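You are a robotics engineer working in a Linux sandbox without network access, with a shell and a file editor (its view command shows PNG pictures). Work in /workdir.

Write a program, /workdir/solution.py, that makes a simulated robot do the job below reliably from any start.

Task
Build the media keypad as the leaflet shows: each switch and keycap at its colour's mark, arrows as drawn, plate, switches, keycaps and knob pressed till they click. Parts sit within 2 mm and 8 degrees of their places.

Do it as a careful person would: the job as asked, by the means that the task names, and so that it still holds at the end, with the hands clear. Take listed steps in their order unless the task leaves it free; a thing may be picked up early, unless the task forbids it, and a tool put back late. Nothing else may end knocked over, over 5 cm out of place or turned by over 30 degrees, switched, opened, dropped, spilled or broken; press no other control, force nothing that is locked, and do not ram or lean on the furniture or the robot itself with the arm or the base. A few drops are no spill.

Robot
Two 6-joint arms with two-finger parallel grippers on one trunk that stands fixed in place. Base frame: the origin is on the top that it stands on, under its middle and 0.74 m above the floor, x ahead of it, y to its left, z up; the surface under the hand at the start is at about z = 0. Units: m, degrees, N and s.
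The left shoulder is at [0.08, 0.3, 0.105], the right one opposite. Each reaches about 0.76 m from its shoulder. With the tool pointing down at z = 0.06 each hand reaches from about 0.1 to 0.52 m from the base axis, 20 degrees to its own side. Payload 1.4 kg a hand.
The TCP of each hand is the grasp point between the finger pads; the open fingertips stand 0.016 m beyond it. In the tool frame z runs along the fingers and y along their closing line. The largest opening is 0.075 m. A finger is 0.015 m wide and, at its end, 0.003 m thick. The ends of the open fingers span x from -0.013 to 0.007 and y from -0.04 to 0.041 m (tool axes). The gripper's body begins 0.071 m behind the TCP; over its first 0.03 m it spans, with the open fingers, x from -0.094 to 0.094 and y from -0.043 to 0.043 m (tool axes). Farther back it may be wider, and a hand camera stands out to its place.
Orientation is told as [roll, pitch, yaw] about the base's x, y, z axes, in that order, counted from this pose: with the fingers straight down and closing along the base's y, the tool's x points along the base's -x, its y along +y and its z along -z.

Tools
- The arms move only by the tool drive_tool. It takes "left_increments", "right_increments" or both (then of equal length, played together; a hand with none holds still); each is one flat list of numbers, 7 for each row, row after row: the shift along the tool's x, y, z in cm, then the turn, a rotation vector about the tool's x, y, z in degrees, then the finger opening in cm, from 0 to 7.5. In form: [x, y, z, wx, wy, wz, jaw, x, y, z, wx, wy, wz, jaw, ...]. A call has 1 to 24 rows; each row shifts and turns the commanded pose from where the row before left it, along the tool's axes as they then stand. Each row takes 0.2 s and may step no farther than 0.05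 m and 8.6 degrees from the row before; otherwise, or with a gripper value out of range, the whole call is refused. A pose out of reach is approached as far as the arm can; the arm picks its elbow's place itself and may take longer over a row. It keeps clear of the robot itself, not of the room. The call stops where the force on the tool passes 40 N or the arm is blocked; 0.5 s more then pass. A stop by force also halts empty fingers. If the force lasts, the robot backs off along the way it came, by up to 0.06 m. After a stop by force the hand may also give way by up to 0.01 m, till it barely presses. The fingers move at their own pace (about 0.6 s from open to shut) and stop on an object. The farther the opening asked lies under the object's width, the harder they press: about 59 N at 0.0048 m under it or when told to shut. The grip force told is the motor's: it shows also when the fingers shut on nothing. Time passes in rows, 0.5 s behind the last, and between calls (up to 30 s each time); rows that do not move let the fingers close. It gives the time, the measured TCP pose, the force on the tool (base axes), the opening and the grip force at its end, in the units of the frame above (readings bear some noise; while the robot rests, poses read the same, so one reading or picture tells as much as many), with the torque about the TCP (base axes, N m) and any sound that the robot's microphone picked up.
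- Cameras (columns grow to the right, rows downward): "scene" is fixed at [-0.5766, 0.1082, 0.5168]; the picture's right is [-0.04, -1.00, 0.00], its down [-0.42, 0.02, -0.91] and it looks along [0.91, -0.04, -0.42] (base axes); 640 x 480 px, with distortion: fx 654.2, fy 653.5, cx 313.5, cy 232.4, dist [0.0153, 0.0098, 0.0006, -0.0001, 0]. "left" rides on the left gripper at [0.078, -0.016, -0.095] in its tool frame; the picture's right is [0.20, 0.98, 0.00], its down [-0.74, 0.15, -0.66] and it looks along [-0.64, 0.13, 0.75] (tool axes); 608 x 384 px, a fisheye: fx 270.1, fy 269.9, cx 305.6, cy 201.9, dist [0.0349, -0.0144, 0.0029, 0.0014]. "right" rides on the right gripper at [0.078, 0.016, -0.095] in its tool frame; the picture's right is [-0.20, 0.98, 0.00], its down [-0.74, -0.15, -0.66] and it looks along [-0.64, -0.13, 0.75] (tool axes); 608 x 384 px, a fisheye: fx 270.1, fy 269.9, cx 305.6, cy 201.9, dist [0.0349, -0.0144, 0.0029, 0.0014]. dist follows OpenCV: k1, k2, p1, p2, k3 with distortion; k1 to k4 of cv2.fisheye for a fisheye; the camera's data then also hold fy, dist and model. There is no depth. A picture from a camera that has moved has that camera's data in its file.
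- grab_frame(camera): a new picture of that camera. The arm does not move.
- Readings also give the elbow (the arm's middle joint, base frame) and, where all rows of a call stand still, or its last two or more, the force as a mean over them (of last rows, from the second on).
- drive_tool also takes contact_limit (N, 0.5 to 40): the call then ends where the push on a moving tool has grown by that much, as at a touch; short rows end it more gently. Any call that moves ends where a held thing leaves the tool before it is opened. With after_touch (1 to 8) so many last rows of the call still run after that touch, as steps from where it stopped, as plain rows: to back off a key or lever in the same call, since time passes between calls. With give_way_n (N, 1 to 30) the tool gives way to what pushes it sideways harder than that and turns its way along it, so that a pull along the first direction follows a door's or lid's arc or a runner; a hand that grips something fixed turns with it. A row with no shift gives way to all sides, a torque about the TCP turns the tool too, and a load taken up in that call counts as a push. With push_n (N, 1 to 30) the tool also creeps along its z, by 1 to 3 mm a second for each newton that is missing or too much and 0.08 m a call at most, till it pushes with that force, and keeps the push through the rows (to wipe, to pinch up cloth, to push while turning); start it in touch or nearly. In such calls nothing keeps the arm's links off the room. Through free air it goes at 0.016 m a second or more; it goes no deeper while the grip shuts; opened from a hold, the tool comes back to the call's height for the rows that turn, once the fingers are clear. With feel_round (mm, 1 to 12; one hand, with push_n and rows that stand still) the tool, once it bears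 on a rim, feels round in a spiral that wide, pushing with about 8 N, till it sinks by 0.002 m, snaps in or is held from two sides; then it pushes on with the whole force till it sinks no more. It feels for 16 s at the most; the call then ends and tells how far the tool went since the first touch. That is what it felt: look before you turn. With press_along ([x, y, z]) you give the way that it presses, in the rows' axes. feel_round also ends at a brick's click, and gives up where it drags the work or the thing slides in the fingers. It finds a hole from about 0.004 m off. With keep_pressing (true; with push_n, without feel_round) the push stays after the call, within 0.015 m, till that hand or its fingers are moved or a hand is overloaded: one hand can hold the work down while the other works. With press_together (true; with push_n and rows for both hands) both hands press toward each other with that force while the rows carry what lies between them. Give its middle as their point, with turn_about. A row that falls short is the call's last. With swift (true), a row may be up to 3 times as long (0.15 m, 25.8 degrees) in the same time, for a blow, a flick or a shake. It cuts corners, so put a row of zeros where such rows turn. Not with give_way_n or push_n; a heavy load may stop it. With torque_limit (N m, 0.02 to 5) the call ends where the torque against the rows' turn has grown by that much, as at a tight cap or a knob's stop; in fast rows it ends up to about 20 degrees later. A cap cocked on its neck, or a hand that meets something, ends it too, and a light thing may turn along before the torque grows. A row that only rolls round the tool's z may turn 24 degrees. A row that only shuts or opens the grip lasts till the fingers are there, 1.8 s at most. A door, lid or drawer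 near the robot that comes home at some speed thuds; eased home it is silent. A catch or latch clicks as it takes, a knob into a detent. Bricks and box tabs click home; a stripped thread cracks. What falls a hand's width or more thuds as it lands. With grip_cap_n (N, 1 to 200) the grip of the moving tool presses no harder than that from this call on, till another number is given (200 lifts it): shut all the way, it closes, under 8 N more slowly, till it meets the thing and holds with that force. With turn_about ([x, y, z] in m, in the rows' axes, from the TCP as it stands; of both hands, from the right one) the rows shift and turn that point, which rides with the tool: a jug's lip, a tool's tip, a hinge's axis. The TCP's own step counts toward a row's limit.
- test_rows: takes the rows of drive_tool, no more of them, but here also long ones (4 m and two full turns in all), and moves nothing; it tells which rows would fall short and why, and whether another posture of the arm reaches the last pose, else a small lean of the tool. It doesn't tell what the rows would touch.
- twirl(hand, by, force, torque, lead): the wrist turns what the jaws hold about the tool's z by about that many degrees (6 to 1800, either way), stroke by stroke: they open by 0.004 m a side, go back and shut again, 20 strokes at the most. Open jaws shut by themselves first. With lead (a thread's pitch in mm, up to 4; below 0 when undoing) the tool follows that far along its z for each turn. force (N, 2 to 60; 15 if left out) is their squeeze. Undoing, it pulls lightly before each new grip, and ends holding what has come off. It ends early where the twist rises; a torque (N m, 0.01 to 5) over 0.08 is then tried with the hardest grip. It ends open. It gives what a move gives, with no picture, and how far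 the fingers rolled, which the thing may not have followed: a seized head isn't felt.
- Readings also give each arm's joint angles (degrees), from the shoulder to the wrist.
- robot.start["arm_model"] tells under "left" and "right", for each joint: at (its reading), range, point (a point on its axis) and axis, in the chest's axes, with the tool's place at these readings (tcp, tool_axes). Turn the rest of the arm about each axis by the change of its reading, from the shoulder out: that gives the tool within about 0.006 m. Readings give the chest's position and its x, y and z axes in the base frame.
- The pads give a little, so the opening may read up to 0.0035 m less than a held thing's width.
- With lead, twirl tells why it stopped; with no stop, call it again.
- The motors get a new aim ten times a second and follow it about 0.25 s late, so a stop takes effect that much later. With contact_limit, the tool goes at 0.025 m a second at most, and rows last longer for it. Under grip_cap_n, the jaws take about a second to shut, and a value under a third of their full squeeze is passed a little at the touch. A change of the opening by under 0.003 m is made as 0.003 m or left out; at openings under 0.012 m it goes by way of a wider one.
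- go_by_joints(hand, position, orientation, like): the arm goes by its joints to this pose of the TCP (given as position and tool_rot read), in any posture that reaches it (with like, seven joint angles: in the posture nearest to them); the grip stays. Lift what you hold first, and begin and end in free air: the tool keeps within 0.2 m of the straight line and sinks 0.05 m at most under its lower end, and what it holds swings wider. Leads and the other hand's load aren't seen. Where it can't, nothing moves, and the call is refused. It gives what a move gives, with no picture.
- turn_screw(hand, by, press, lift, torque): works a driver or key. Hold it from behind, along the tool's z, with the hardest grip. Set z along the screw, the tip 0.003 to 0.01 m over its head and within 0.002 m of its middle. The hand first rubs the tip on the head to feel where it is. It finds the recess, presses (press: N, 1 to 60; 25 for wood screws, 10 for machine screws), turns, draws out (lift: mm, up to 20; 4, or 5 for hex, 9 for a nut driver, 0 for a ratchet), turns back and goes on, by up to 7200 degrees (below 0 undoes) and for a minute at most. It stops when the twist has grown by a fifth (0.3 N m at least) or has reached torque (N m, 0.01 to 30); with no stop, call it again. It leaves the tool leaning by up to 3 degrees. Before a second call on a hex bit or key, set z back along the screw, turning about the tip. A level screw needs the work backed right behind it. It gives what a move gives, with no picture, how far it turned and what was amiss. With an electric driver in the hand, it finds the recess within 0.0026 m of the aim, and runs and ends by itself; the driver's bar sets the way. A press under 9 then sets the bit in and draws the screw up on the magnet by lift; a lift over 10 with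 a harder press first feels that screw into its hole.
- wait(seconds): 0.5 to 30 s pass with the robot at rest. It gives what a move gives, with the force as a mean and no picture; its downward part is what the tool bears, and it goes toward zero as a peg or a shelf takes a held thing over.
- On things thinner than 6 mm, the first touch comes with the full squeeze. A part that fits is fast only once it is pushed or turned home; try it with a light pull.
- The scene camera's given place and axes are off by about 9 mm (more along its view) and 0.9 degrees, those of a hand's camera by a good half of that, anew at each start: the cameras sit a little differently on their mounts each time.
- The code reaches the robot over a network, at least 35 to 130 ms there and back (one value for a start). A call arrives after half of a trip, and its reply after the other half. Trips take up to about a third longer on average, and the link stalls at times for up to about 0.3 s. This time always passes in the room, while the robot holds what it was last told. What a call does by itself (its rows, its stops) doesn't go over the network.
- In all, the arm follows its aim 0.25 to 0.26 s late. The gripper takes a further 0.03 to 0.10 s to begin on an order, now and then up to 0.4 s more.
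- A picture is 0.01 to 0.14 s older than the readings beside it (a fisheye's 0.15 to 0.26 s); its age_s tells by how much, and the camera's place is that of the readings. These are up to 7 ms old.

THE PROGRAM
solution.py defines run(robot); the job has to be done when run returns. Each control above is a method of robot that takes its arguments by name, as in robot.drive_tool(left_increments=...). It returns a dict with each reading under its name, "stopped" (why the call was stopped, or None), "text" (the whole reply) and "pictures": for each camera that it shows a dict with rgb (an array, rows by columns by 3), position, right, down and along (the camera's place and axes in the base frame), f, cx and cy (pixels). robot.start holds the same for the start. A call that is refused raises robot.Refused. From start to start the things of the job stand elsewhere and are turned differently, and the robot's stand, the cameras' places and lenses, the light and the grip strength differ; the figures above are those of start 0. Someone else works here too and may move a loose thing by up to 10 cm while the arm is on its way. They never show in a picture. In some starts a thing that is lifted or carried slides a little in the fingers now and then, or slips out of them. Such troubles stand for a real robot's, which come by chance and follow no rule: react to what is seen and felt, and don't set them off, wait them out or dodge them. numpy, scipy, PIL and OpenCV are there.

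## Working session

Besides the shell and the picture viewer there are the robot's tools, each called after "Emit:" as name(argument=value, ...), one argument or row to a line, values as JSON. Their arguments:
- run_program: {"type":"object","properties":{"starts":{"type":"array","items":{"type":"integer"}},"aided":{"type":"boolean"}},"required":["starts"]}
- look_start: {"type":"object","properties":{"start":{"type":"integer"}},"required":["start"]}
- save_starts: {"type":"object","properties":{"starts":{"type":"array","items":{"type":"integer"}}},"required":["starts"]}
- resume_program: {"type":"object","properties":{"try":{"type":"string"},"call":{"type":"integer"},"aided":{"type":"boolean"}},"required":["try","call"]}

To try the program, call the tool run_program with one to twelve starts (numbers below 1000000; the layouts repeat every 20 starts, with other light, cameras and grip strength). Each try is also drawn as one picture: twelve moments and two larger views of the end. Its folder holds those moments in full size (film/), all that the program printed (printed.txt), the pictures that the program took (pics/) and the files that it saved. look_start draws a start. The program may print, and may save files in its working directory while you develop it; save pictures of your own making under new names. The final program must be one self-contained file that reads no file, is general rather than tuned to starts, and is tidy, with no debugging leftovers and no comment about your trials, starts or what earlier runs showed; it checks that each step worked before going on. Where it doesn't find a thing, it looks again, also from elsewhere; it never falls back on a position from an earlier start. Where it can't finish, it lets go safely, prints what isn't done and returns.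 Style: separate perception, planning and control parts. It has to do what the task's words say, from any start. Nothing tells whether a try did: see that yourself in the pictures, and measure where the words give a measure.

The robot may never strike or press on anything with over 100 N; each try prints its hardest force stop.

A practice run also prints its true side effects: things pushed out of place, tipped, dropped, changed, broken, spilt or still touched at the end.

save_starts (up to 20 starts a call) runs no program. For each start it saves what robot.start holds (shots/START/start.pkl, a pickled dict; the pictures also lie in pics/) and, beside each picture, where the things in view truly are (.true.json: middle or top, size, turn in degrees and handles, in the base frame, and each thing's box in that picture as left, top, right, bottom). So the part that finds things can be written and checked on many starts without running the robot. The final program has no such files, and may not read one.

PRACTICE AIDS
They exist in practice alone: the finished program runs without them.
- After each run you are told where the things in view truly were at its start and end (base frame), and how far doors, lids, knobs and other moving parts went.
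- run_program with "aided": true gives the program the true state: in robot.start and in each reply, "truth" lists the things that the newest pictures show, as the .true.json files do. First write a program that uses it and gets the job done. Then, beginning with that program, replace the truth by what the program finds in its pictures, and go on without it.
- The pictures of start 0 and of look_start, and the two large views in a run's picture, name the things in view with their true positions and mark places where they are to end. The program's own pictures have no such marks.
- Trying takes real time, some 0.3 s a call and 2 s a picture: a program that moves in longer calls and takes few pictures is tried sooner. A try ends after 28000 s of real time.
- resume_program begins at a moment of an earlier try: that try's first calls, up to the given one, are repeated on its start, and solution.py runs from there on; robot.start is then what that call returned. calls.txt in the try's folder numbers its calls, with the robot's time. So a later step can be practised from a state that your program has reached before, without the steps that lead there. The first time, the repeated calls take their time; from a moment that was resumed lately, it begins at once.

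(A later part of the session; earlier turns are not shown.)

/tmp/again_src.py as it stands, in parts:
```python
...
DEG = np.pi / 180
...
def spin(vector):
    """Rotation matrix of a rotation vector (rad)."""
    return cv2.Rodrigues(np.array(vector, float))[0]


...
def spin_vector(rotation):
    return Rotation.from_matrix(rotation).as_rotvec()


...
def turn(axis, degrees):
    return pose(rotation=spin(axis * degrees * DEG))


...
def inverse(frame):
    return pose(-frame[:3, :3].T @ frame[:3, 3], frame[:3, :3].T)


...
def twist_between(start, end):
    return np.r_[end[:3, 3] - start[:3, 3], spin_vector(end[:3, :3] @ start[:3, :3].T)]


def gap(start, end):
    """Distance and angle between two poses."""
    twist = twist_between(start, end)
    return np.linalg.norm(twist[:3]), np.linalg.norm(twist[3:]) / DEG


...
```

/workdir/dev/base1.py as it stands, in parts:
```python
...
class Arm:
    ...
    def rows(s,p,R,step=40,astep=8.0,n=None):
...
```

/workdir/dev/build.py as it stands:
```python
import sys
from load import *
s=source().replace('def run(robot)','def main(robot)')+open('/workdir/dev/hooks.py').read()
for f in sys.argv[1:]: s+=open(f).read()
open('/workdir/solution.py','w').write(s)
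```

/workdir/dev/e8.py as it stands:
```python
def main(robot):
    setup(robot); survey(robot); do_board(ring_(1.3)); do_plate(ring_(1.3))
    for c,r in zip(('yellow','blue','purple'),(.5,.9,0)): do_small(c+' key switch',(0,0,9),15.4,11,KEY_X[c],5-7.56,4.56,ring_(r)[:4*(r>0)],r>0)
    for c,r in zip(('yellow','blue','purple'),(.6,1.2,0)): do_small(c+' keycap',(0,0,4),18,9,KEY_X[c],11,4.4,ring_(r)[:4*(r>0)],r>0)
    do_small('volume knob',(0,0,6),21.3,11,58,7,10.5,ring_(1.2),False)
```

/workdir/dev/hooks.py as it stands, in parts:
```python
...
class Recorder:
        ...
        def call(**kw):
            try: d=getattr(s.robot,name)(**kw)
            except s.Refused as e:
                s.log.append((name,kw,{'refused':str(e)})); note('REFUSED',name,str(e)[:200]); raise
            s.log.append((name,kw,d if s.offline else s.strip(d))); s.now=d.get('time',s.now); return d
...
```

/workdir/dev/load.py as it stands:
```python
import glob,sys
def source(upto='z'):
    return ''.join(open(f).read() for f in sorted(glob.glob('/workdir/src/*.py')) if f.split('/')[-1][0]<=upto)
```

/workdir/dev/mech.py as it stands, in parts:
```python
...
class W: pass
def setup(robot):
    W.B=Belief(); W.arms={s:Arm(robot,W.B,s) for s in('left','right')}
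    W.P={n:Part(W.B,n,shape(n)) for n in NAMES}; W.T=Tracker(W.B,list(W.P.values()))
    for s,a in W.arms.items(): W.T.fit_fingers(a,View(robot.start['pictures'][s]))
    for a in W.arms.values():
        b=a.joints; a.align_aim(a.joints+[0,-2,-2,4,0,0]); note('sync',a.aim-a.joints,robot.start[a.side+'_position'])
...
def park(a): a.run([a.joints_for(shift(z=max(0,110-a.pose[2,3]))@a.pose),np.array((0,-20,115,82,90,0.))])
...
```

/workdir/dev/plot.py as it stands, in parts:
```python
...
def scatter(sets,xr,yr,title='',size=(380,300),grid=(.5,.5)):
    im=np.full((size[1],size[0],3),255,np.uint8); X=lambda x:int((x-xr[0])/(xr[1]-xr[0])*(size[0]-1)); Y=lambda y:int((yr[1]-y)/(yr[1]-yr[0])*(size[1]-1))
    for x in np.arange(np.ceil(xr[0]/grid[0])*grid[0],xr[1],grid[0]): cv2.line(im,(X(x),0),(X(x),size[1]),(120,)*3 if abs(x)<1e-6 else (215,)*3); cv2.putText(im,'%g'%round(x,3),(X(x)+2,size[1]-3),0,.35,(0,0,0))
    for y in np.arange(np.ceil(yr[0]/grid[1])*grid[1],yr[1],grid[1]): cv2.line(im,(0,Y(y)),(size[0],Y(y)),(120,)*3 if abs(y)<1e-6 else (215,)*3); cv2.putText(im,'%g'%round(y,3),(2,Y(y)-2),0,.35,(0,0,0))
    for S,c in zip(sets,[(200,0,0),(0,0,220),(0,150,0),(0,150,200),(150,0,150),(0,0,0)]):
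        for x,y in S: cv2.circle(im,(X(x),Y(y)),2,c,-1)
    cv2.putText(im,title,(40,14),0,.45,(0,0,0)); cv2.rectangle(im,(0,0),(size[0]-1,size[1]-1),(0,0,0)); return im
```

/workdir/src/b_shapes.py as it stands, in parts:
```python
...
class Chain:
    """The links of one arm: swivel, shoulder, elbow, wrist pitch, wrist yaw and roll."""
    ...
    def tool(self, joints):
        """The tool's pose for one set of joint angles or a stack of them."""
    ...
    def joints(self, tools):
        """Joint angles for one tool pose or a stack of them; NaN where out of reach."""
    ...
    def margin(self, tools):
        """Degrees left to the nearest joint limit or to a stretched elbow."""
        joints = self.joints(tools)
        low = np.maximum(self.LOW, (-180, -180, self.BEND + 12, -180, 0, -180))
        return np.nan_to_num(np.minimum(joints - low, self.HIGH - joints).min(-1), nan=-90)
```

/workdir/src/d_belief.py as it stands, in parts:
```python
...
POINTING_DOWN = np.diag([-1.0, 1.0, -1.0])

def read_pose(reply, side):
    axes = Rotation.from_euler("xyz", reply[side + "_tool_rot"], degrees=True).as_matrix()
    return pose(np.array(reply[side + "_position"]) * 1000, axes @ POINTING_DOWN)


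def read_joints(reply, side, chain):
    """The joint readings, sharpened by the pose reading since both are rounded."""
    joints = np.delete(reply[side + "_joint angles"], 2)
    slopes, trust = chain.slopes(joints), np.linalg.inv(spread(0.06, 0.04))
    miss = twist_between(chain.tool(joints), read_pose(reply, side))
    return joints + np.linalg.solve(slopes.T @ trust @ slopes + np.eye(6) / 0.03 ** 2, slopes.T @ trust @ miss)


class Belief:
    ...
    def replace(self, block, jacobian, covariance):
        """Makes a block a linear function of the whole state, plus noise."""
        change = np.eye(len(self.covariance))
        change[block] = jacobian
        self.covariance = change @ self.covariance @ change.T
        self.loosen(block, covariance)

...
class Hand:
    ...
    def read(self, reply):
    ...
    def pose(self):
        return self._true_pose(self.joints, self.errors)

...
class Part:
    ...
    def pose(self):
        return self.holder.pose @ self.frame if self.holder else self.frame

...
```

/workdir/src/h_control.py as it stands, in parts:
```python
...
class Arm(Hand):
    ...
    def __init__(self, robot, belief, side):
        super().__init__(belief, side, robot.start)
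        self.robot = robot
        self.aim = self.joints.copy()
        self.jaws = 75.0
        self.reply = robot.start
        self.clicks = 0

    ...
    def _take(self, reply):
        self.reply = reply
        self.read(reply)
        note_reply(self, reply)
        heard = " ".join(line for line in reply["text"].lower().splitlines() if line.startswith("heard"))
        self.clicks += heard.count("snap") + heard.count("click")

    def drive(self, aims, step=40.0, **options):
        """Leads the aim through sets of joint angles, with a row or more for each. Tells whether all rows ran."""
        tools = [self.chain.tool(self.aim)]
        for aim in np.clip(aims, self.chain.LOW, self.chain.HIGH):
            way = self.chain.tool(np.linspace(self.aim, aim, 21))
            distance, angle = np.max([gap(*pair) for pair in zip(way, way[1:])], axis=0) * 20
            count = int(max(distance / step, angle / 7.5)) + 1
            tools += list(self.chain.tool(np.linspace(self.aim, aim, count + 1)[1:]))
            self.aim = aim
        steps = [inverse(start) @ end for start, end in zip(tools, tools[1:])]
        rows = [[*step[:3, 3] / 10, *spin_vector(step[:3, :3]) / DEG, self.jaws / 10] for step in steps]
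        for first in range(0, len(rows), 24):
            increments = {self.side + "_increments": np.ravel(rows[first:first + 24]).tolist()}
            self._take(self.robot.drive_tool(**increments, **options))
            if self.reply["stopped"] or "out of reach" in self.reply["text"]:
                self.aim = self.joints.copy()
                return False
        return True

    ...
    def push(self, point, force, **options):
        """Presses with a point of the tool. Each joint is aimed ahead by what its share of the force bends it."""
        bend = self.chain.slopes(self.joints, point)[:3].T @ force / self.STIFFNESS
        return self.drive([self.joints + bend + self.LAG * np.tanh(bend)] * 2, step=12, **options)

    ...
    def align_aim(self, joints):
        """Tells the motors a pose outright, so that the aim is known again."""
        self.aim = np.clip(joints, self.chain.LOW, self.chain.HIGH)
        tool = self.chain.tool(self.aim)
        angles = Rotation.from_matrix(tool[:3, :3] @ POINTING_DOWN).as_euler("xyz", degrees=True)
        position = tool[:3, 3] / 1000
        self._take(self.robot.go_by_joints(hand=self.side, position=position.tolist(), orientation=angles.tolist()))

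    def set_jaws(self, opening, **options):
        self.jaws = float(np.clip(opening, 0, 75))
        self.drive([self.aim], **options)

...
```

```bash
cd /workdir/dev; cat > t5.py <<'E'
from load import *; exec(source('d')); exec(open('dbg.py').read())
L=pickle.load(open(f'../runs/{sys.argv[1]}/rec.pkl','rb')); s='left'; c=Chain(s)
def test(name,step,call=lambda T:T):
    D=[]
    for k,(n,kw,d) in enumerate(L):
        if n=='go_by_joints' and kw['hand']==s: aim=read_pose({s+'_position':kw['position'],s+'_tool_rot':kw['orientation']},s)
        if n=='drive_tool' and s+'_increments' in kw:
            for w in np.reshape(kw[s+'_increments'],(-1,7)): aim=step(aim,w)
            aim=call(aim); last=d
        if n=='grab_frame' and kw['camera']==s: t=twist_between(read_pose(last,s),aim); D.append(np.r_[c.joints(aim)-read_joints(last,s,c),t[:3],t[3:]/DEG])
    D=np.array(D); n=len(D)//4; print(name,'rms',np.sqrt((D[:,:6]**2).mean(0)),'last quarter',D[-n:].mean(0))
    return D
plain=lambda a,w:a@pose(w[:3]*10,spin(w[3:6]*DEG))
D=test('plain',plain); print(np.array([x.mean(0) for x in np.array_split(D,8)]))
for p,r in((2,2),(2,1),(1,1),(3,3),(2,9),(9,1),(1,9)): test(f'round {p} {r}',lambda a,w:plain(a,np.r_[w[:3].round(p),w[3:6].round(r)]))
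def rc(T,p,r):
    e=Rotation.from_matrix(T[:3,:3]@POINTING_DOWN).as_euler('xyz',degrees=True).round(r); return read_pose({'a_position':(T[:3,3]/1000).round(p),'a_tool_rot':e},'a')
for p,r in((4,1),(4,2),(3,1)): test(f'call round {p} {r}',plain,lambda T:rc(T,p,r))
E
python t5.py 013_start4 | sed 's/  */ /g'
```

```text
plain rms [0.3 0.73 1.03 0.67 0.34 0.34] last quarter [ 0.37 0.57 -1.17 0.6 -0.11 0.3 2.07 -3.13 1.77 -0.11 0.02 -0.08]
[[ 0.11 -0.17 0. 0.02 0.08 0.08 -0.06 -0.25 0.72 0.09 -0.17 -0.03]
 [ 0.3 0.36 -0.55 0.36 0.1 0.28 1.12 -1.4 0.23 0.14 0.02 -0.02]
 [ 0.19 0.09 -0.46 0.18 0.13 0.17 1.13 -1.27 1.67 0.08 -0.24 -0.02]
 [ 0.08 0.44 -0.86 0.55 -0.07 -0.01 1.06 -1.27 0.87 0.01 0.1 -0.06]
 [-0.04 0.33 -0.87 0.58 -0.03 -0.1 1.71 -0.95 1.65 0.02 -0.05 -0.05]
 [ 0.1 0.54 -1.04 0.51 -0.05 -0.09 2.15 -1.98 1.22 0.07 0.06 -0.18]
 [ 0.28 0.51 -0.92 0.72 0.12 0.15 0.83 -1.47 1.47 0.19 0.25 -0.1 ]
 [ 0.46 0.64 -1.43 0.48 -0.35 0.46 3.32 -4.78 2.06 -0.41 -0.21 -0.06]]
round 2 2 rms [0.16 0.6 0.52 0.47 0.32 0.25] last quarter [ 0.02 -0.08 -0. -0.1 -0.02 -0.01 0.41 -0.08 0.32 -0.05 -0.21 -0.03]
round 2 1 rms [1.33 2.5 2.68 1.87 1.89 2.2 ] last quarter [-2.08 -2.42 2.87 -2.19 -3.13 -3.01 -2.34 4.48 0.6 -3.15 -0.89 -1.28]
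round 1 1 rms [1.24 1.93 2.46 1.81 1.68 0.88] last quarter [ 0.86 0.53 -3.75 1.27 -2.68 -0.1 8.68 -16.02 13.01 -3.15 -0.89 -1.28]
round 3 3 rms [0.3 0.75 1.06 0.68 0.33 0.34] last quarter [ 0.37 0.63 -1.25 0.62 -0.09 0.28 2.35 -3.11 1.79 -0.08 0.02 -0.1 ]
round 2 9 rms [0.17 0.6 0.57 0.48 0.34 0.29] last quarter [-0.13 0.14 -0.3 0.17 -0.17 -0.19 0.77 0.27 0.45 -0.11 0.02 -0.08]
round 9 1 rms [1.06 2.24 2.11 1.56 1.85 1.92] last quarter [-1.55 -2.04 2.06 -1.79 -3.05 -2.48 -1.11 1.11 2.02 -3.15 -0.89 -1.28]
round 1 9 rms [1.74 2.21 5.18 3.64 0.4 1.67] last quarter [ 2.46 3.41 -7.24 3.79 0.15 2.37 12.31 -19.42 11.94 -0.11 0.02 -0.08]
call round 4 1 rms [0.46 0.65 0.75 0.53 0.49 0.46] last quarter [ 0.65 0.21 -0.56 0.02 0.5 0.23 1.85 -2.67 1.07 0.38 -0.51 -0.37]
call round 4 2 rms [0.36 0.73 1. 0.66 0.34 0.4 ] last quarter [ 0.47 0.54 -1.16 0.6 -0.12 0.47 1.81 -3.73 1.85 -0.14 0.01 -0.01]
call round 3 1 rms [0.91 2.78 4.43 1.68 0.51 0.97] last quarter [ 0.86 3.72 -5.79 1.7 0.55 0.43 17.45 -9.22 4.45 0.38 -0.51 -0.37]
```

```bash
cd /workdir/dev; cat > t7.py <<'E'
from load import *; exec(source('d')); exec(open('dbg.py').read()); from plot import *
def calls(run,s='left'):
    L=pickle.load(open(f'../runs/{run}/rec.pkl','rb')); c=Chain(s); last=None; aim=None
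    for k,(n,kw,d) in enumerate(L):
        if n=='go_by_joints' and kw['hand']==s: aim=read_pose({s+'_position':kw['position'],s+'_tool_rot':kw['orientation']},s); last=read_joints(d,s,c)
        if n=='drive_tool' and s+'_increments' in kw and aim is not None:
            A=[c.joints(aim)]
            for w in np.reshape(kw[s+'_increments'],(-1,7)).round(2): aim=aim@pose(w[:3]*10,spin(w[3:6]*DEG)); A.append(c.joints(aim))
            q=read_joints(d,s,c); yield k,np.array(A)-last,q-last,d; last=q
            if d['stopped'] or 'out of reach' in d['text']: aim=None
if __name__=='__main__':
    C=[list(calls(f'012_start{s}')) for s in(4,27)]; rows=[]
    for w in(1,2):
        rows.append(np.hstack([scatter([[(A[2,j],m[j]) for k,A,m,d in R if len(A)==4+w and k>4 and (k<84)==(w==1) and d['left_position'][2]>.035] for R in C],(-x,x),(-1.2,1.2),f'w{w} joint {j}') for j,x in((3,1.4),(4,1.4),(5,1.7),(1,2.6))]))
    cv2.imwrite('../v/a.png',np.vstack(rows))
E
python t7.py
```

```text
(no output)
```

View /workdir/v/a.png

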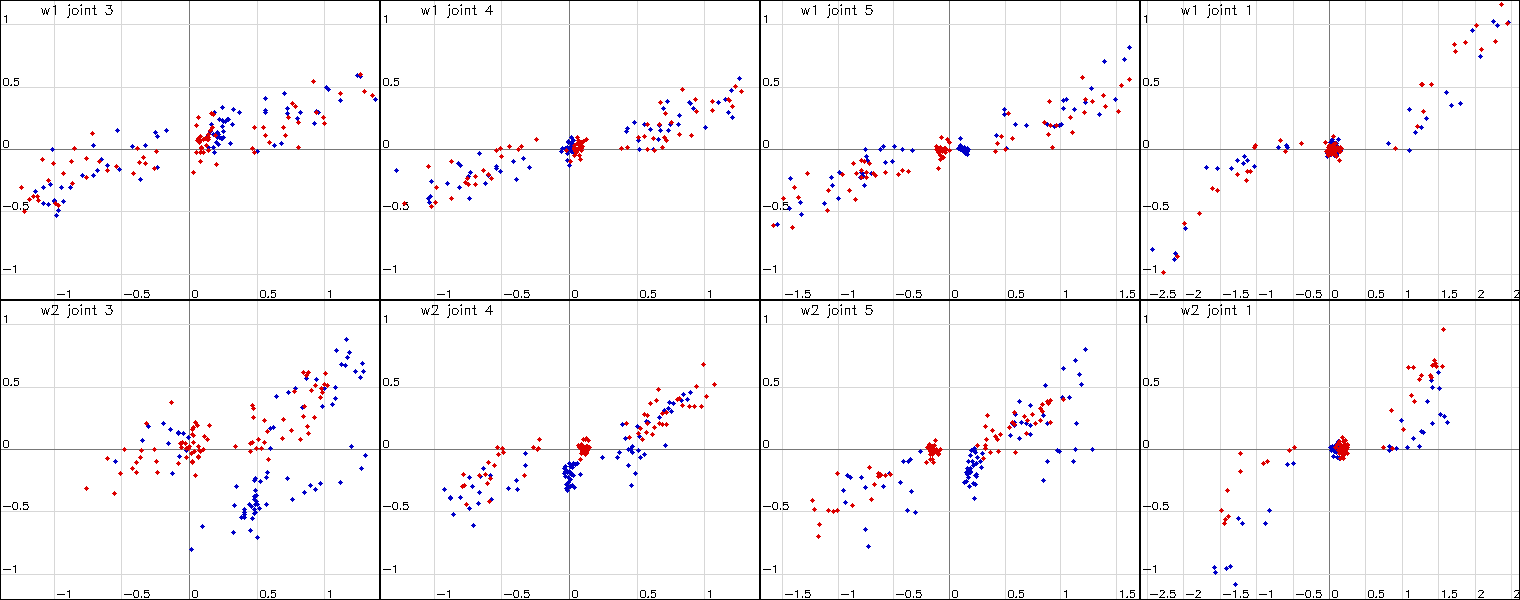

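```bash
cd /workdir; python - <<'E'
p='src/h_control.py'; s=open(p).read()
old=s[s.index("        tools = [self.chain.tool(self.aim)]"):s.index("        for first in range(0, len(rows), 24):")]
new='''        rows = []
        for aim in np.clip(aims, self.chain.LOW, self.chain.HIGH):
            way = self.chain.tool(np.linspace(self.aim, aim, 21))
            distance, angle = np.max([gap(*pair) for pair in zip(way, way[1:])], axis=0) * 20
            count = int(max(distance / step, angle / 7.5)) + 1
            rows += [self._row(tool) for tool in self.chain.tool(np.linspace(self.aim, aim, count + 1)[1:])]
            self.aim = aim
'''
s=s.replace(old,new)
s=s.replace('''    def drive(self, aims''','''    def _row(self, tool):
        """The next row toward a pose. The robot takes rows to two decimals, so the rest is carried on."""
        step = inverse(self.command) @ tool
        row = np.r_[step[:3, 3] / 10, spin_vector(step[:3, :3]) / DEG, self.jaws / 10].round(2)
        self.command = self.command @ pose(row[:3] * 10, spin(row[3:6] * DEG))
        return row

    def _aim_at(self, joints):
        self.aim, self.command = joints, self.chain.tool(joints)

    def drive(self, aims''')
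s=s.replace("        self.aim = self.joints.copy()\n        self.jaws","        self._aim_at(self.joints)\n        self.jaws")
s=s.replace("                self.aim = self.joints.copy()\n","                self._aim_at(self.joints)\n")
old=s[s.index("        self.aim = np.clip(joints, self.chain.LOW"):s.index("    def set_jaws")]
new='''        tool = self.chain.tool(np.clip(joints, self.chain.LOW, self.chain.HIGH))
        angles = Rotation.from_matrix(tool[:3, :3] @ POINTING_DOWN).as_euler("xyz", degrees=True).round()
        position = tool[:3, 3].round()
        self._take(self.robot.go_by_joints(hand=self.side, position=(position / 1000).tolist(), orientation=angles.tolist()))
        self._aim_at(self.chain.joints(tool_pose(position, angles)))

'''
s=s.replace(old,new)
open(p,'w').write(s)
p='src/d_belief.py'; s=open(p).read()
s=s.replace('''def read_pose(reply, side):
    axes = Rotation.from_euler("xyz", reply[side + "_tool_rot"], degrees=True).as_matrix()
    return pose(np.array(reply[side + "_position"]) * 1000, axes @ POINTING_DOWN)
''','''def tool_pose(position, angles):
    return pose(position, Rotation.from_euler("xyz", angles, degrees=True).as_matrix() @ POINTING_DOWN)


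def read_pose(reply, side):
    return tool_pose(np.array(reply[side + "_position"]) * 1000, reply[side + "_tool_rot"])
''')
open(p,'w').write(s)
E
cd dev; python build.py mech.py e8.py
```

```text
(no output)
```

Emit:
run_program(
  starts=[4],
  aided=true,
)

```text
start 4: the program ran to its end; ended at 627 s after 548 calls; force stops 0; side effects: none; picture: runs/014_start4/film.png
truly, at the start (base frame, m): keypad case middle [0.385, 0.205, 0.012], turned 134.0 degrees; circuit board middle [0.335, 0.335, 0.01], turned -175.0 degrees; switch plate middle [0.358, 0.474, 0.016], turned -76.0 degrees; red key switch middle [0.358, 0.08, 0.009], turned -97.0 degrees; yellow key switch middle [0.188, 0.248, 0.009], turned -153.0 degrees; green key switch middle [0.393, 0.008, 0.009], turned -172.0 degrees; blue key switch middle [0.296, 0.041, 0.014], turned -89.0 degrees; purple key switch middle [0.297, 0.007, 0.014], turned -89.0 degrees; red keycap middle [0.161, 0.194, 0.006], turned 107.0 degrees; yellow keycap middle [0.175, -0.03, 0.006], turned -123.0 degrees; green keycap middle [0.097, 0.145, 0.006], turned 100.0 degrees; blue keycap middle [0.121, 0.05, 0.006], turned -105.0 degrees; purple keycap middle [0.275, 0.15, 0.006], turned 51.0 degrees; volume knob middle [0.428, 0.07, 0.008], turned 34.0 degrees; plate rest middle [0.358, 0.474, 0.007], turned -76.0 degrees; leaflet middle [0.626, 0.204, 0.133], turned -88.0 degrees
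truly, at the end (base frame, m): keypad case middle [0.385, 0.205, 0.012], turned 134.0 degrees; circuit board middle [0.384, 0.205, 0.025], turned 134.0 degrees; switch plate middle [0.385, 0.205, 0.02], turned 134.0 degrees; red key switch middle [0.358, 0.08, 0.009], turned -97.0 degrees; yellow key switch middle [0.414, 0.176, 0.024], turned -46.0 degrees; green key switch middle [0.393, 0.008, 0.009], turned -172.0 degrees; blue key switch middle [0.381, 0.209, 0.024], turned -46.0 degrees; purple key switch middle [0.365, 0.225, 0.025], turned -136.0 degrees; red keycap middle [0.161, 0.194, 0.006], turned 107.0 degrees; yellow keycap middle [0.414, 0.176, 0.036], turned 45.0 degrees; green keycap middle [0.097, 0.145, 0.006], turned 100.0 degrees; blue keycap middle [0.381, 0.209, 0.036], turned 44.0 degrees; purple keycap middle [0.365, 0.225, 0.038], turned -46.0 degrees; volume knob middle [0.344, 0.246, 0.032], turned -45.0 degrees; plate rest middle [0.358, 0.474, 0.007], turned -76.0 degrees; board rest middle [0.23, 0.459, 0.007], turned -90.0 degrees
cpu 18 calls 549
```

```bash
cd /workdir; grep "TRY\|press\|TEXT\|RELEASED\|held\|relaxed" runs/014_start4/notes.txt | sed 's/  */ /g; s/the commanded pose is now the measured one//; s/| stopped in.*//; s/ key switch/ sw/; s/\[ /[/g; s/ dq.*//' | cut -c1-190
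```

```text
[31 33] held [True] 10.6 [0.09 -0.11 -0.55] [0.33 0.21 0.01] vs [-0.21 -0.09 -0.29]
[41 45] TRY circuit board (1.3, 0) pulses 3 True [1.62 0.56 1.04 1.07 -1.01 0.08] F [-1.5 -0.1 1.7]
[52 58] TRY circuit board (-1.3, 0) pulses 7 True [0.41 0.51 0.05 1.38 -0.56 0.07] F [-1.9 2.3 2.1]
[64 72] TRY circuit board (0, 1.3) pulses 8 False [0.54 1.77 0.08 1.44 -0.65 -0.17] F [-2.6 1.5 0.7]
[76 87] TRY circuit board (0, -1.3) pulses 8 False [0.64 0.7 -0.05 1.07 -0.66 -0.01] F [1.8 0.9 1.3]
[87 100] TRY circuit board (0, 0) pulses 6 True [1.02 1.35 0.62 1.66 -1.23 0. ] F [-2.9 1.1 1.7]
[88 100] relaxed [0.1 1.06 0.61 1.66 -1.03 -0.01] F [0.4 -1. 1.1]
[92 104] RELEASED circuit board [0.24 0.77 0.67 0.82 0.17 -0.02] (array([385., 205., 25.]), 134.0, 0)
[106 118] held [True] 51.1 [0.45 -0.04 -0.72] [0.63 0.02 0.1 ] vs [-0.01 -0.04 -0.65]
[119 136] TRY switch plate (1.3, 0) pulses 6 True [1.47 -0.41 2.38 0.39 -0.83 0. ] F [-1.2 1.5 2.7]
[131 150] TRY switch plate (-1.3, 0) pulses 7 True [-1.79 0.1 6.67 0.56 -0.19 -0.21] F [-2.7 2.1 3.7]
[139 160] TRY switch plate (0, 1.3) pulses 4 True [-0.15 1.01 6.84 0.83 -0.84 0.08] F [-2.4 0.7 3.9]
[148 170] TRY switch plate (0, -1.3) pulses 5 True [1.74 -1.22 2.1 0.32 -1.92 -0.03] F [-0.6 0.4 3. ]
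[158 182] TRY switch plate (0, 0) pulses 5 True [1.72 -0.77 1.64 0.24 -1.48 -0.04] F [-1. 0.5 1. ]
[159 183] relaxed [1.71 -1.16 2.38 0.08 -1.49 0.02] F [0.3 -0.1 -0.1]
[163 186] RELEASED switch plate [1.78 -0.93 1.69 -0.61 0.17 -0.03] (array([385., 205., 20.]), 134.0, 0)
[180 203] held [True] 14.4 [-0.5 -0.26 0.59] [1.31 -2.35 0.16] vs [-0.79 -0.28 0.49]
[189 215] TRY yellow sw (0.5, 0) pulses 2 True [-0.05 -0.65 3.55 -0.54 0.58 0.45] F [-1.2 0.3 3.5]
[196 223] TRY yellow sw (-0.5, 0) pulses 3 True [-0.72 -0.5 0.04 -0.8 0.89 -0.18] F [-1.7 0.2 2.4]
[200 228] TRY yellow sw (0, 0.5) pulses 0 True [-0.59 0.12 0.02 -0.79 0.9 -0.08] F [0.6 0.7 3.1]
[212 242] TRY yellow sw (0, -0.5) pulses 8 False [-0.7 -1.12 3.36 -0.94 0.85 0.12] F [-3. 1.6 2.5]
[220 250] TRY yellow sw (0, 0) pulses 3 True [0.17 -0.02 2.58 -0.72 0.39 0.07] F [-3. 0.9 1.6]
[221 252] press 6 [0.36 0.86 -0.54 -0.6 0.57 0.16] F [0.2 0.4 5.2] clicks 0
[222 253] TEXT None heard: snap
[222 253] press 10 [-0.16 1.29 -2.19 -0.51 0.8 0.15] F [0.2 -0.1 10. ] clicks 1
[223 254] relaxed [0.11 0.28 -0.23 -0.74 0.62 0.17] F [0.3 0. 1.8]
[227 257] RELEASED yellow sw [0.14 0.53 -0.74 1. -0.59 -1.73] (array([414., 175., 24.]), -46.0, 0)
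[241 273] held [True] 13.5 [-0.94 0.01 0.08] [-0.02 -1.19 -0.63] vs [-0.25 -0. 0.25]
[255 289] TRY blue sw (0.9, 0) pulses 7 True [1.52 0.32 4.99 -0.2 0.83 0.42] F [-0.7 -0.1 5. ]
[263 299] TRY blue sw (-0.9, 0) pulses 4 True [-1.24 -0.34 0.78 -0.57 2.12 0.19] F [0. 0.5 3.6]
[268 305] TRY blue sw (0, 0.9) pulses 1 True [-1.03 0.79 0.67 -0.54 2.35 0.12] F [-2.4 0.8 1.8]
[280 320] TRY blue sw (0, -0.9) pulses 8 False [-0.3 -0.68 0.67 -0.84 2.23 -0.2 ] F [-0.6 0.7 1.4]
[286 328] TRY blue sw (0, 0) pulses 2 True [-0.84 -0.08 0.48 -0.61 2.41 -0.17] F [-1.2 -0.7 3.7]
[287 329] TEXT None heard: snap
[287 329] press 6 [-0.01 -0.4 -1.26 -0.73 2.23 -0.1 ] F [0. -0.7 7.7] clicks 1
[288 330] relaxed [-0.51 0.2 -0.66 -0.54 2.31 -0.17] F [1.3 -0.9 1.6]
[292 333] RELEASED blue sw [-0.5 -0.18 0.16 -0.73 1.91 -1.34] (array([381., 208., 24.]), -46.0, 0)
[308 349] held [True] 14.4 [-1.47 -0.5 -0.5 ] [2.64 -1.98 0.19] vs [-0.64 -0.48 0.05]
[323 366] TRY purple sw (0, 0) pulses 8 False [0.12 -0.36 0.38 -0.89 -0.94 0.11] F [-2.1 0.2 2. ]
[324 367] relaxed [0.25 -0.06 0.63 -0.78 -0.97 0.11] F [-0.1 -0.8 1.2]
[328 371] RELEASED purple sw [0.02 -0.3 1.16 -0.59 -1.3 -0.85] (array([365., 225., 25.]), -136.0, 0)
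[343 386] held [True] 16.7 [-0.65 0.04 0.05] [-0.24 1.59 -0.14] vs [0.22 0.03 -0.18]
[353 400] TRY yellow keycap (0.6, 0) pulses 2 True [0.08 0.26 2.42 0.54 1.07 -0.17] F [-2. 0.1 2.9]
[360 408] TRY yellow keycap (-0.6, 0) pulses 3 True [-0.94 -0.03 2.13 0.26 1.46 0.06] F [0. 0.3 4.3]
[365 414] TRY yellow keycap (0, 0.6) pulses 1 True [-0.62 0.46 2.27 0.18 1.2 -0.1 ] F [-0.8 0.5 3.6]
[370 420] TRY yellow keycap (0, -0.6) pulses 1 True [-0.54 -0.12 2.39 0.02 1.27 -0.17] F [0.7 -0.1 3.1]
[375 426] TRY yellow keycap (0, 0) pulses 1 True [-0.16 0.28 2.22 0.05 1.38 -0.23] F [-3.9 1.1 1.8]
[376 427] press 6 [0.44 0.47 1.36 0.17 1.22 -0.21] F [-1.4 0.3 6.9] clicks 0
[377 428] TEXT None heard: snap
[377 428] press 10 [0.54 0.26 -0.39 0.21 1.23 -0.13] F [-1.7 0.5 10.4] clicks 1
[378 429] relaxed [-0.28 -0.16 1.17 -0.04 1.54 -0.17] F [-1.6 0.8 1.3]
[382 432] RELEASED yellow keycap [-0.65 0.02 2.13 0.03 1.38 -0.31] (array([414., 176., 36.]), 45.0, 0)
[396 448] held [True] 16.7 [0.64 -0.07 0.63] [0.28 2.07 0.1 ] vs [0.08 -0.05 0.29]
[404 460] TRY blue keycap (1.2, 0) pulses 1 True [-0.08 0.27 2.69 0.44 0.7 0.33] F [0.2 0.5 2.8]
[409 466] TRY blue keycap (-1.2, 0) pulses 1 True [-1.54 -0.06 2.54 0.63 1.22 0.5 ] F [-2. -0.4 2.7]
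[421 480] TRY blue keycap (0, 1.2) pulses 8 False [-0.26 0.77 2.46 0.73 1.17 -0.21] F [-0.7 0.9 4.3]
[430 491] TRY blue keycap (0, -1.2) pulses 5 True [-0.62 -0.37 2.3 0.51 1.31 -0.18] F [-0.6 0.2 4.6]
[442 506] TRY blue keycap (0, 0) pulses 8 False [-0.92 0.46 2.43 0.58 1.39 -0.18] F [-1.2 -0.1 3.4]
[443 507] press 6 [-0.46 0.8 1.94 0.71 1.27 -0.17] F [1. 0.4 8.5] clicks 0
[444 508] TEXT None heard: snap
[444 508] press 10 [0.06 0.53 0.61 0.75 1.22 -0.16] F [-0.2 0.7 13.2] clicks 1
[445 509] relaxed [-0.79 0.12 1.68 0.56 1.38 -0.08] F [0.7 -0.4 1.4]
[449 512] RELEASED blue keycap [-0.9 0.13 2.85 0.63 1.04 -0.63] (array([382., 209., 36.]), 44.0, 0)
[463 525] held [True] 16.9 [0.25 0.04 -0.2 ] [0.02 1.44 -0.04] vs [0.19 0.04 0.04]
[478 544] TRY purple keycap (0, 0) pulses 8 False [-1.65 -0.26 2.76 -0.55 0.96 0.02] F [-1.2 0.2 3.4]
[479 544] relaxed [-1.41 -0.15 3.03 -0.49 0.87 0.04] F [2.5 -0.5 0.8]
[483 548] RELEASED purple keycap [-1.31 -0.37 5.22 -0.79 1.31 -1.06] (array([365., 225., 38.]), -46.0, 0)
[497 562] held [True] 20.9 [-0.64 -0.11 0.1 ] [0.49 -2.21 -0.09] vs [-0.1 -0.1 -0.22]
[511 580] TRY volume knob (1.2, 0) pulses 7 True [-0.65 -0.82 0.56 -1.52 2.09 0.02] F [-0.9 -0.1 3.4]
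[521 593] TRY volume knob (-1.2, 0) pulses 6 True [-1.31 -0.38 0.88 -1.62 2.32 0.14] F [-0.5 0.6 2.2]
[526 600] TRY volume knob (0, 1.2) pulses 1 True [-1.01 -0.03 0.15 -1.42 2.51 0.34] F [0.5 -0.4 3.6]
[538 615] TRY volume knob (0, -1.2) pulses 8 False [-1.02 -0.89 0.78 -1.59 2.58 0.34] F [-0.6 0. 3.7]
[543 622] TRY volume knob (0, 0) pulses 1 True [-1.06 -0.94 0.73 -1.79 2.79 0.34] F [-2.4 -0.2 4.1]
[544 623] relaxed [-0.94 -0.79 1.09 -1.73 2.71 0.36] F [-0.6 -0.2 0.3]
[548 626] RELEASED volume knob [-1.04 -1.17 1.27 -1.84 2.23 1.07] (array([344., 246., 32.]), -45.0, 0)
```

```bash
cd /workdir/dev
cat > e10.py <<'E'
def main(robot):
    setup(robot); rng=np.random.default_rng(int(robot.start['left_position'][0]*1e4)); R=[]
    for a in W.arms.values(): park(a)
    for i in range(420):
        a=W.arms[('left','right')[i%2]]; c=a.chain
        while 1:
            if i%4<2: an=rng.uniform(-100,130)*DEG*c.sign; p=c.foot+rng.uniform(70,240)*np.array([np.cos(an),np.sin(an),0])
            else: an=rng.uniform(-150,150)*DEG; p=rng.uniform(60,220)*np.array([np.cos(an),np.sin(an),0])
            p[2]=rng.choice([20,20,60,120]); T=pose(p)@turn(Z,rng.uniform(0,360))@pose(rotation=POINTING_DOWN)@turn(Y,rng.choice([0,0,15,-15,30,-30,45,-45]))
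            if c.margin(T)>2: break
        q=c.joints(T); out=q.copy(); out[1:4]=25,75,80; out[0]=np.clip(q[0],-60,45); cmd=a.command; a.jaws=float(rng.choice([15,35,70]))
        mid=(q+out)/2; rows=[a._row(x) for x in(c.tool(out),c.tool(mid),T)]; a.command=cmd
        try: d=robot.test_rows(**{a.side+'_increments':np.ravel(rows).tolist()})
        except robot.Refused: continue
        R.append((a.side,q,a.jaws,d['text'],{s:b.joints for s,b in W.arms.items()}))
    _pk.dump(R,open('log.pkl','wb'))
E
python build.py mech.py e10.py
```

```text
(no output)
```

Emit:
run_program(
  starts=[14,8,10],
  aided=true,
)

```text
start 14: the program ran to its end; ended at 62 s after 424 calls; force stops 0; side effects: none; picture: runs/015_start14/film.png
truly, at the start (base frame, m): keypad case middle [0.254, 0.052, 0.012], turned -174.0 degrees; circuit board middle [0.251, 0.199, 0.02], turned 88.0 degrees; switch plate middle [0.308, 0.268, 0.016], turned -79.0 degrees; red key switch middle [0.356, -0.239, 0.014], turned -98.0 degrees; yellow key switch middle [0.371, -0.138, 0.014], turned -98.0 degrees; green key switch middle [0.179, -0.302, 0.009], turned 79.0 degrees; blue key switch middle [0.182, -0.032, 0.009], turned 18.0 degrees; purple key switch middle [0.361, -0.205, 0.014], turned -98.0 degrees; red keycap middle [0.249, -0.129, 0.006], turned -17.0 degrees; yellow keycap middle [0.163, -0.184, 0.006], turned -105.0 degrees; green keycap middle [0.305, -0.157, 0.006], turned 15.0 degrees; blue keycap middle [0.365, -0.357, 0.006], turned 163.0 degrees; purple keycap middle [0.244, -0.196, 0.006], turned -128.0 degrees; volume knob middle [0.247, -0.028, 0.008], turned 63.0 degrees; plate rest middle [0.308, 0.268, 0.007], turned -79.0 degrees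; switch holder middle [0.361, -0.205, 0.004], turned -98.0 degrees
truly, at the end (base frame, m): keypad case middle [0.254, 0.052, 0.012], turned -174.0 degrees; circuit board middle [0.251, 0.199, 0.02], turned 88.0 degrees; switch plate middle [0.308, 0.268, 0.016], turned -79.0 degrees; red key switch middle [0.356, -0.239, 0.014], turned -98.0 degrees; yellow key switch middle [0.371, -0.138, 0.014], turned -98.0 degrees; green key switch middle [0.179, -0.302, 0.009], turned 79.0 degrees; blue key switch middle [0.182, -0.032, 0.009], turned 18.0 degrees; purple key switch middle [0.361, -0.205, 0.014], turned -98.0 degrees; red keycap middle [0.249, -0.129, 0.006], turned -17.0 degrees; yellow keycap middle [0.163, -0.184, 0.006], turned -105.0 degrees; green keycap middle [0.305, -0.157, 0.006], turned 15.0 degrees; blue keycap middle [0.365, -0.357, 0.006], turned 163.0 degrees; purple keycap middle [0.244, -0.196, 0.006], turned -128.0 degrees; volume knob middle [0.247, -0.028, 0.008], turned 63.0 degrees; board rest middle [0.219, 0.251, 0.007], turned -79.0 degrees; plate rest middle [0.308, 0.268, 0.007], turned -79.0 degrees
cpu 1 calls 425

start 8: the program ran to its end; ended at 33 s after 424 calls; force stops 0; side effects: none; picture: runs/015_start8/film.png
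truly, at the start (base frame, m): keypad case middle [0.338, -0.114, 0.012], turned 15.0 degrees; circuit board middle [0.171, 0.061, 0.016], turned 6.0 degrees; switch plate middle [0.366, 0.095, 0.016], turned -83.0 degrees; red key switch middle [0.379, -0.416, 0.014], turned -101.0 degrees; yellow key switch middle [0.302, -0.303, 0.009], turned -97.0 degrees; green key switch middle [0.44, -0.447, 0.009], turned 127.0 degrees; blue key switch middle [0.391, -0.349, 0.014], turned -101.0 degrees; purple key switch middle [0.385, -0.383, 0.014], turned -101.0 degrees; red keycap middle [0.151, -0.228, 0.006], turned 71.0 degrees; yellow keycap middle [0.239, -0.286, 0.006], turned 25.0 degrees; green keycap middle [0.238, -0.193, 0.006], turned 132.0 degrees; blue keycap middle [0.363, -0.537, 0.006], turned 83.0 degrees; purple keycap middle [0.246, -0.416, 0.006], turned -28.0 degrees; volume knob middle [0.398, -0.199, 0.008], turned 101.0 degrees; switch holder middle [0.385, -0.383, 0.004], turned -101.0 degrees; headphones middle [0.63, 0.284, 0.037], turned -102.0 degrees
truly, at the end (base frame, m): keypad case middle [0.338, -0.114, 0.012], turned 15.0 degrees; circuit board middle [0.171, 0.061, 0.016], turned 6.0 degrees; switch plate middle [0.366, 0.095, 0.016], turned -83.0 degrees; red key switch middle [0.379, -0.416, 0.014], turned -101.0 degrees; yellow key switch middle [0.302, -0.303, 0.009], turned -97.0 degrees; green key switch middle [0.44, -0.447, 0.009], turned 127.0 degrees; blue key switch middle [0.391, -0.349, 0.014], turned -101.0 degrees; purple key switch middle [0.385, -0.383, 0.014], turned -101.0 degrees; red keycap middle [0.151, -0.228, 0.006], turned 71.0 degrees; yellow keycap middle [0.239, -0.286, 0.006], turned 25.0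 degrees; green keycap middle [0.238, -0.193, 0.006], turned 132.0 degrees; blue keycap middle [0.363, -0.537, 0.006], turned 83.0 degrees; purple keycap middle [0.246, -0.416, 0.006], turned -28.0 degrees; volume knob middle [0.398, -0.199, 0.008], turned 101.0 degrees; board rest middle [0.258, 0.142, 0.007], turned -77.0 degrees; switch holder middle [0.385, -0.383, 0.004], turned -101.0 degrees
cpu 1 calls 425

start 10: the program ran to its end; ended at 59 s after 424 calls; force stops 0; side effects: none; picture: runs/015_start10/film.png
truly, at the start (base frame, m): keypad case middle [0.276, 0.043, 0.012], turned 15.0 degrees; circuit board middle [0.182, 0.32, 0.01], turned -97.0 degrees; switch plate middle [0.344, 0.234, 0.016], turned -92.0 degrees; red key switch middle [0.171, -0.257, 0.009], turned 42.0 degrees; yellow key switch middle [0.348, -0.131, 0.009], turned 49.0 degrees; green key switch middle [0.404, -0.272, 0.009], turned -177.0 degrees; blue key switch middle [0.3, -0.137, 0.014], turned -90.0 degrees; purple key switch middle [0.353, -0.199, 0.009], turned 27.0 degrees; red keycap middle [0.093, -0.001, 0.006], turned -49.0 degrees; yellow keycap middle [0.213, -0.13, 0.006], turned -68.0 degrees; green keycap middle [0.23, -0.053, 0.006], turned 108.0 degrees; blue keycap middle [0.245, -0.283, 0.006], turned 128.0 degrees; purple keycap middle [0.358, -0.093, 0.006], turned -159.0 degrees; volume knob middle [0.332, -0.048, 0.008], turned 159.0 degrees; plate rest middle [0.344, 0.234, 0.007], turned -92.0 degrees; board rest middle [0.254, 0.262, 0.007], turned -71.0 degrees
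truly, at the end (base frame, m): keypad case middle [0.276, 0.043, 0.012], turned 15.0 degrees; circuit board middle [0.182, 0.32, 0.01], turned -97.0 degrees; switch plate middle [0.344, 0.234, 0.016], turned -92.0 degrees; red key switch middle [0.171, -0.257, 0.009], turned 42.0 degrees; yellow key switch middle [0.348, -0.131, 0.009], turned 49.0 degrees; green key switch middle [0.404, -0.272, 0.009], turned -177.0 degrees; blue key switch middle [0.3, -0.137, 0.014], turned -90.0 degrees; purple key switch middle [0.353, -0.199, 0.009], turned 27.0 degrees; red keycap middle [0.093, -0.001, 0.006], turned -49.0 degrees; yellow keycap middle [0.213, -0.13, 0.006], turned -68.0 degrees; green keycap middle [0.23, -0.053, 0.006], turned 108.0 degrees; blue keycap middle [0.245, -0.283, 0.006], turned 128.0 degrees; purple keycap middle [0.358, -0.093, 0.006], turned -159.0 degrees; volume knob middle [0.332, -0.048, 0.008], turned 159.0 degrees; board rest middle [0.254, 0.262, 0.007], turned -71.0 degrees; plate rest middle [0.344, 0.234, 0.007], turned -92.0 degrees
cpu 1 calls 425
```

```bash
cd /workdir/dev; python - <<'E'
import pickle,glob,re,collections
R=sum([pickle.load(open(f,'rb')) for f in glob.glob('../runs/015_*/log.pkl')],[])
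print(len(R)); C=collections.Counter(re.sub(r'-?[\d.]+','#',r[3])[:330] for r in R)
for t,n in C.most_common(9): print(n,t)
E
```

```text
1260
596 every row is in reach
143 right hand would fall short: row # (row #: the arm would meet the robot's body; short by # m and # degrees; no clear posture reaches the last pose from here; it does with the tool turned by [#, #, #] degrees about the base axes)
133 left hand would fall short: row # (row #: the arm would meet the robot's body; short by # m and # degrees; no clear posture reaches the last pose from here; it does with the tool turned by [#, #, #] degrees about the base axes)
115 right hand would fall short: row # (row #: the arm would meet the robot's body; short by # m and # degrees; no clear posture reaches the last pose from here)
110 left hand would fall short: row # (row #: the arm would meet the robot's body; short by # m and # degrees; no clear posture reaches the last pose from here)
31 left hand would fall short: row # (row #: the arm would meet the robot's body; short by # m and # degrees; another posture of the arm reaches the last pose)
30 right hand would fall short: row # (row #: the arm would meet the robot's body; short by # m and # degrees; another posture of the arm reaches the last pose)
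21 left hand would fall short: row #, # (row #: the arm would meet the robot's body; short by # m and # degrees; another posture of the arm reaches the last pose)
19 right hand would fall short: row #, # (row #: the arm would meet the robot's body; short by # m and # degrees; another posture of the arm reaches the last pose)
```

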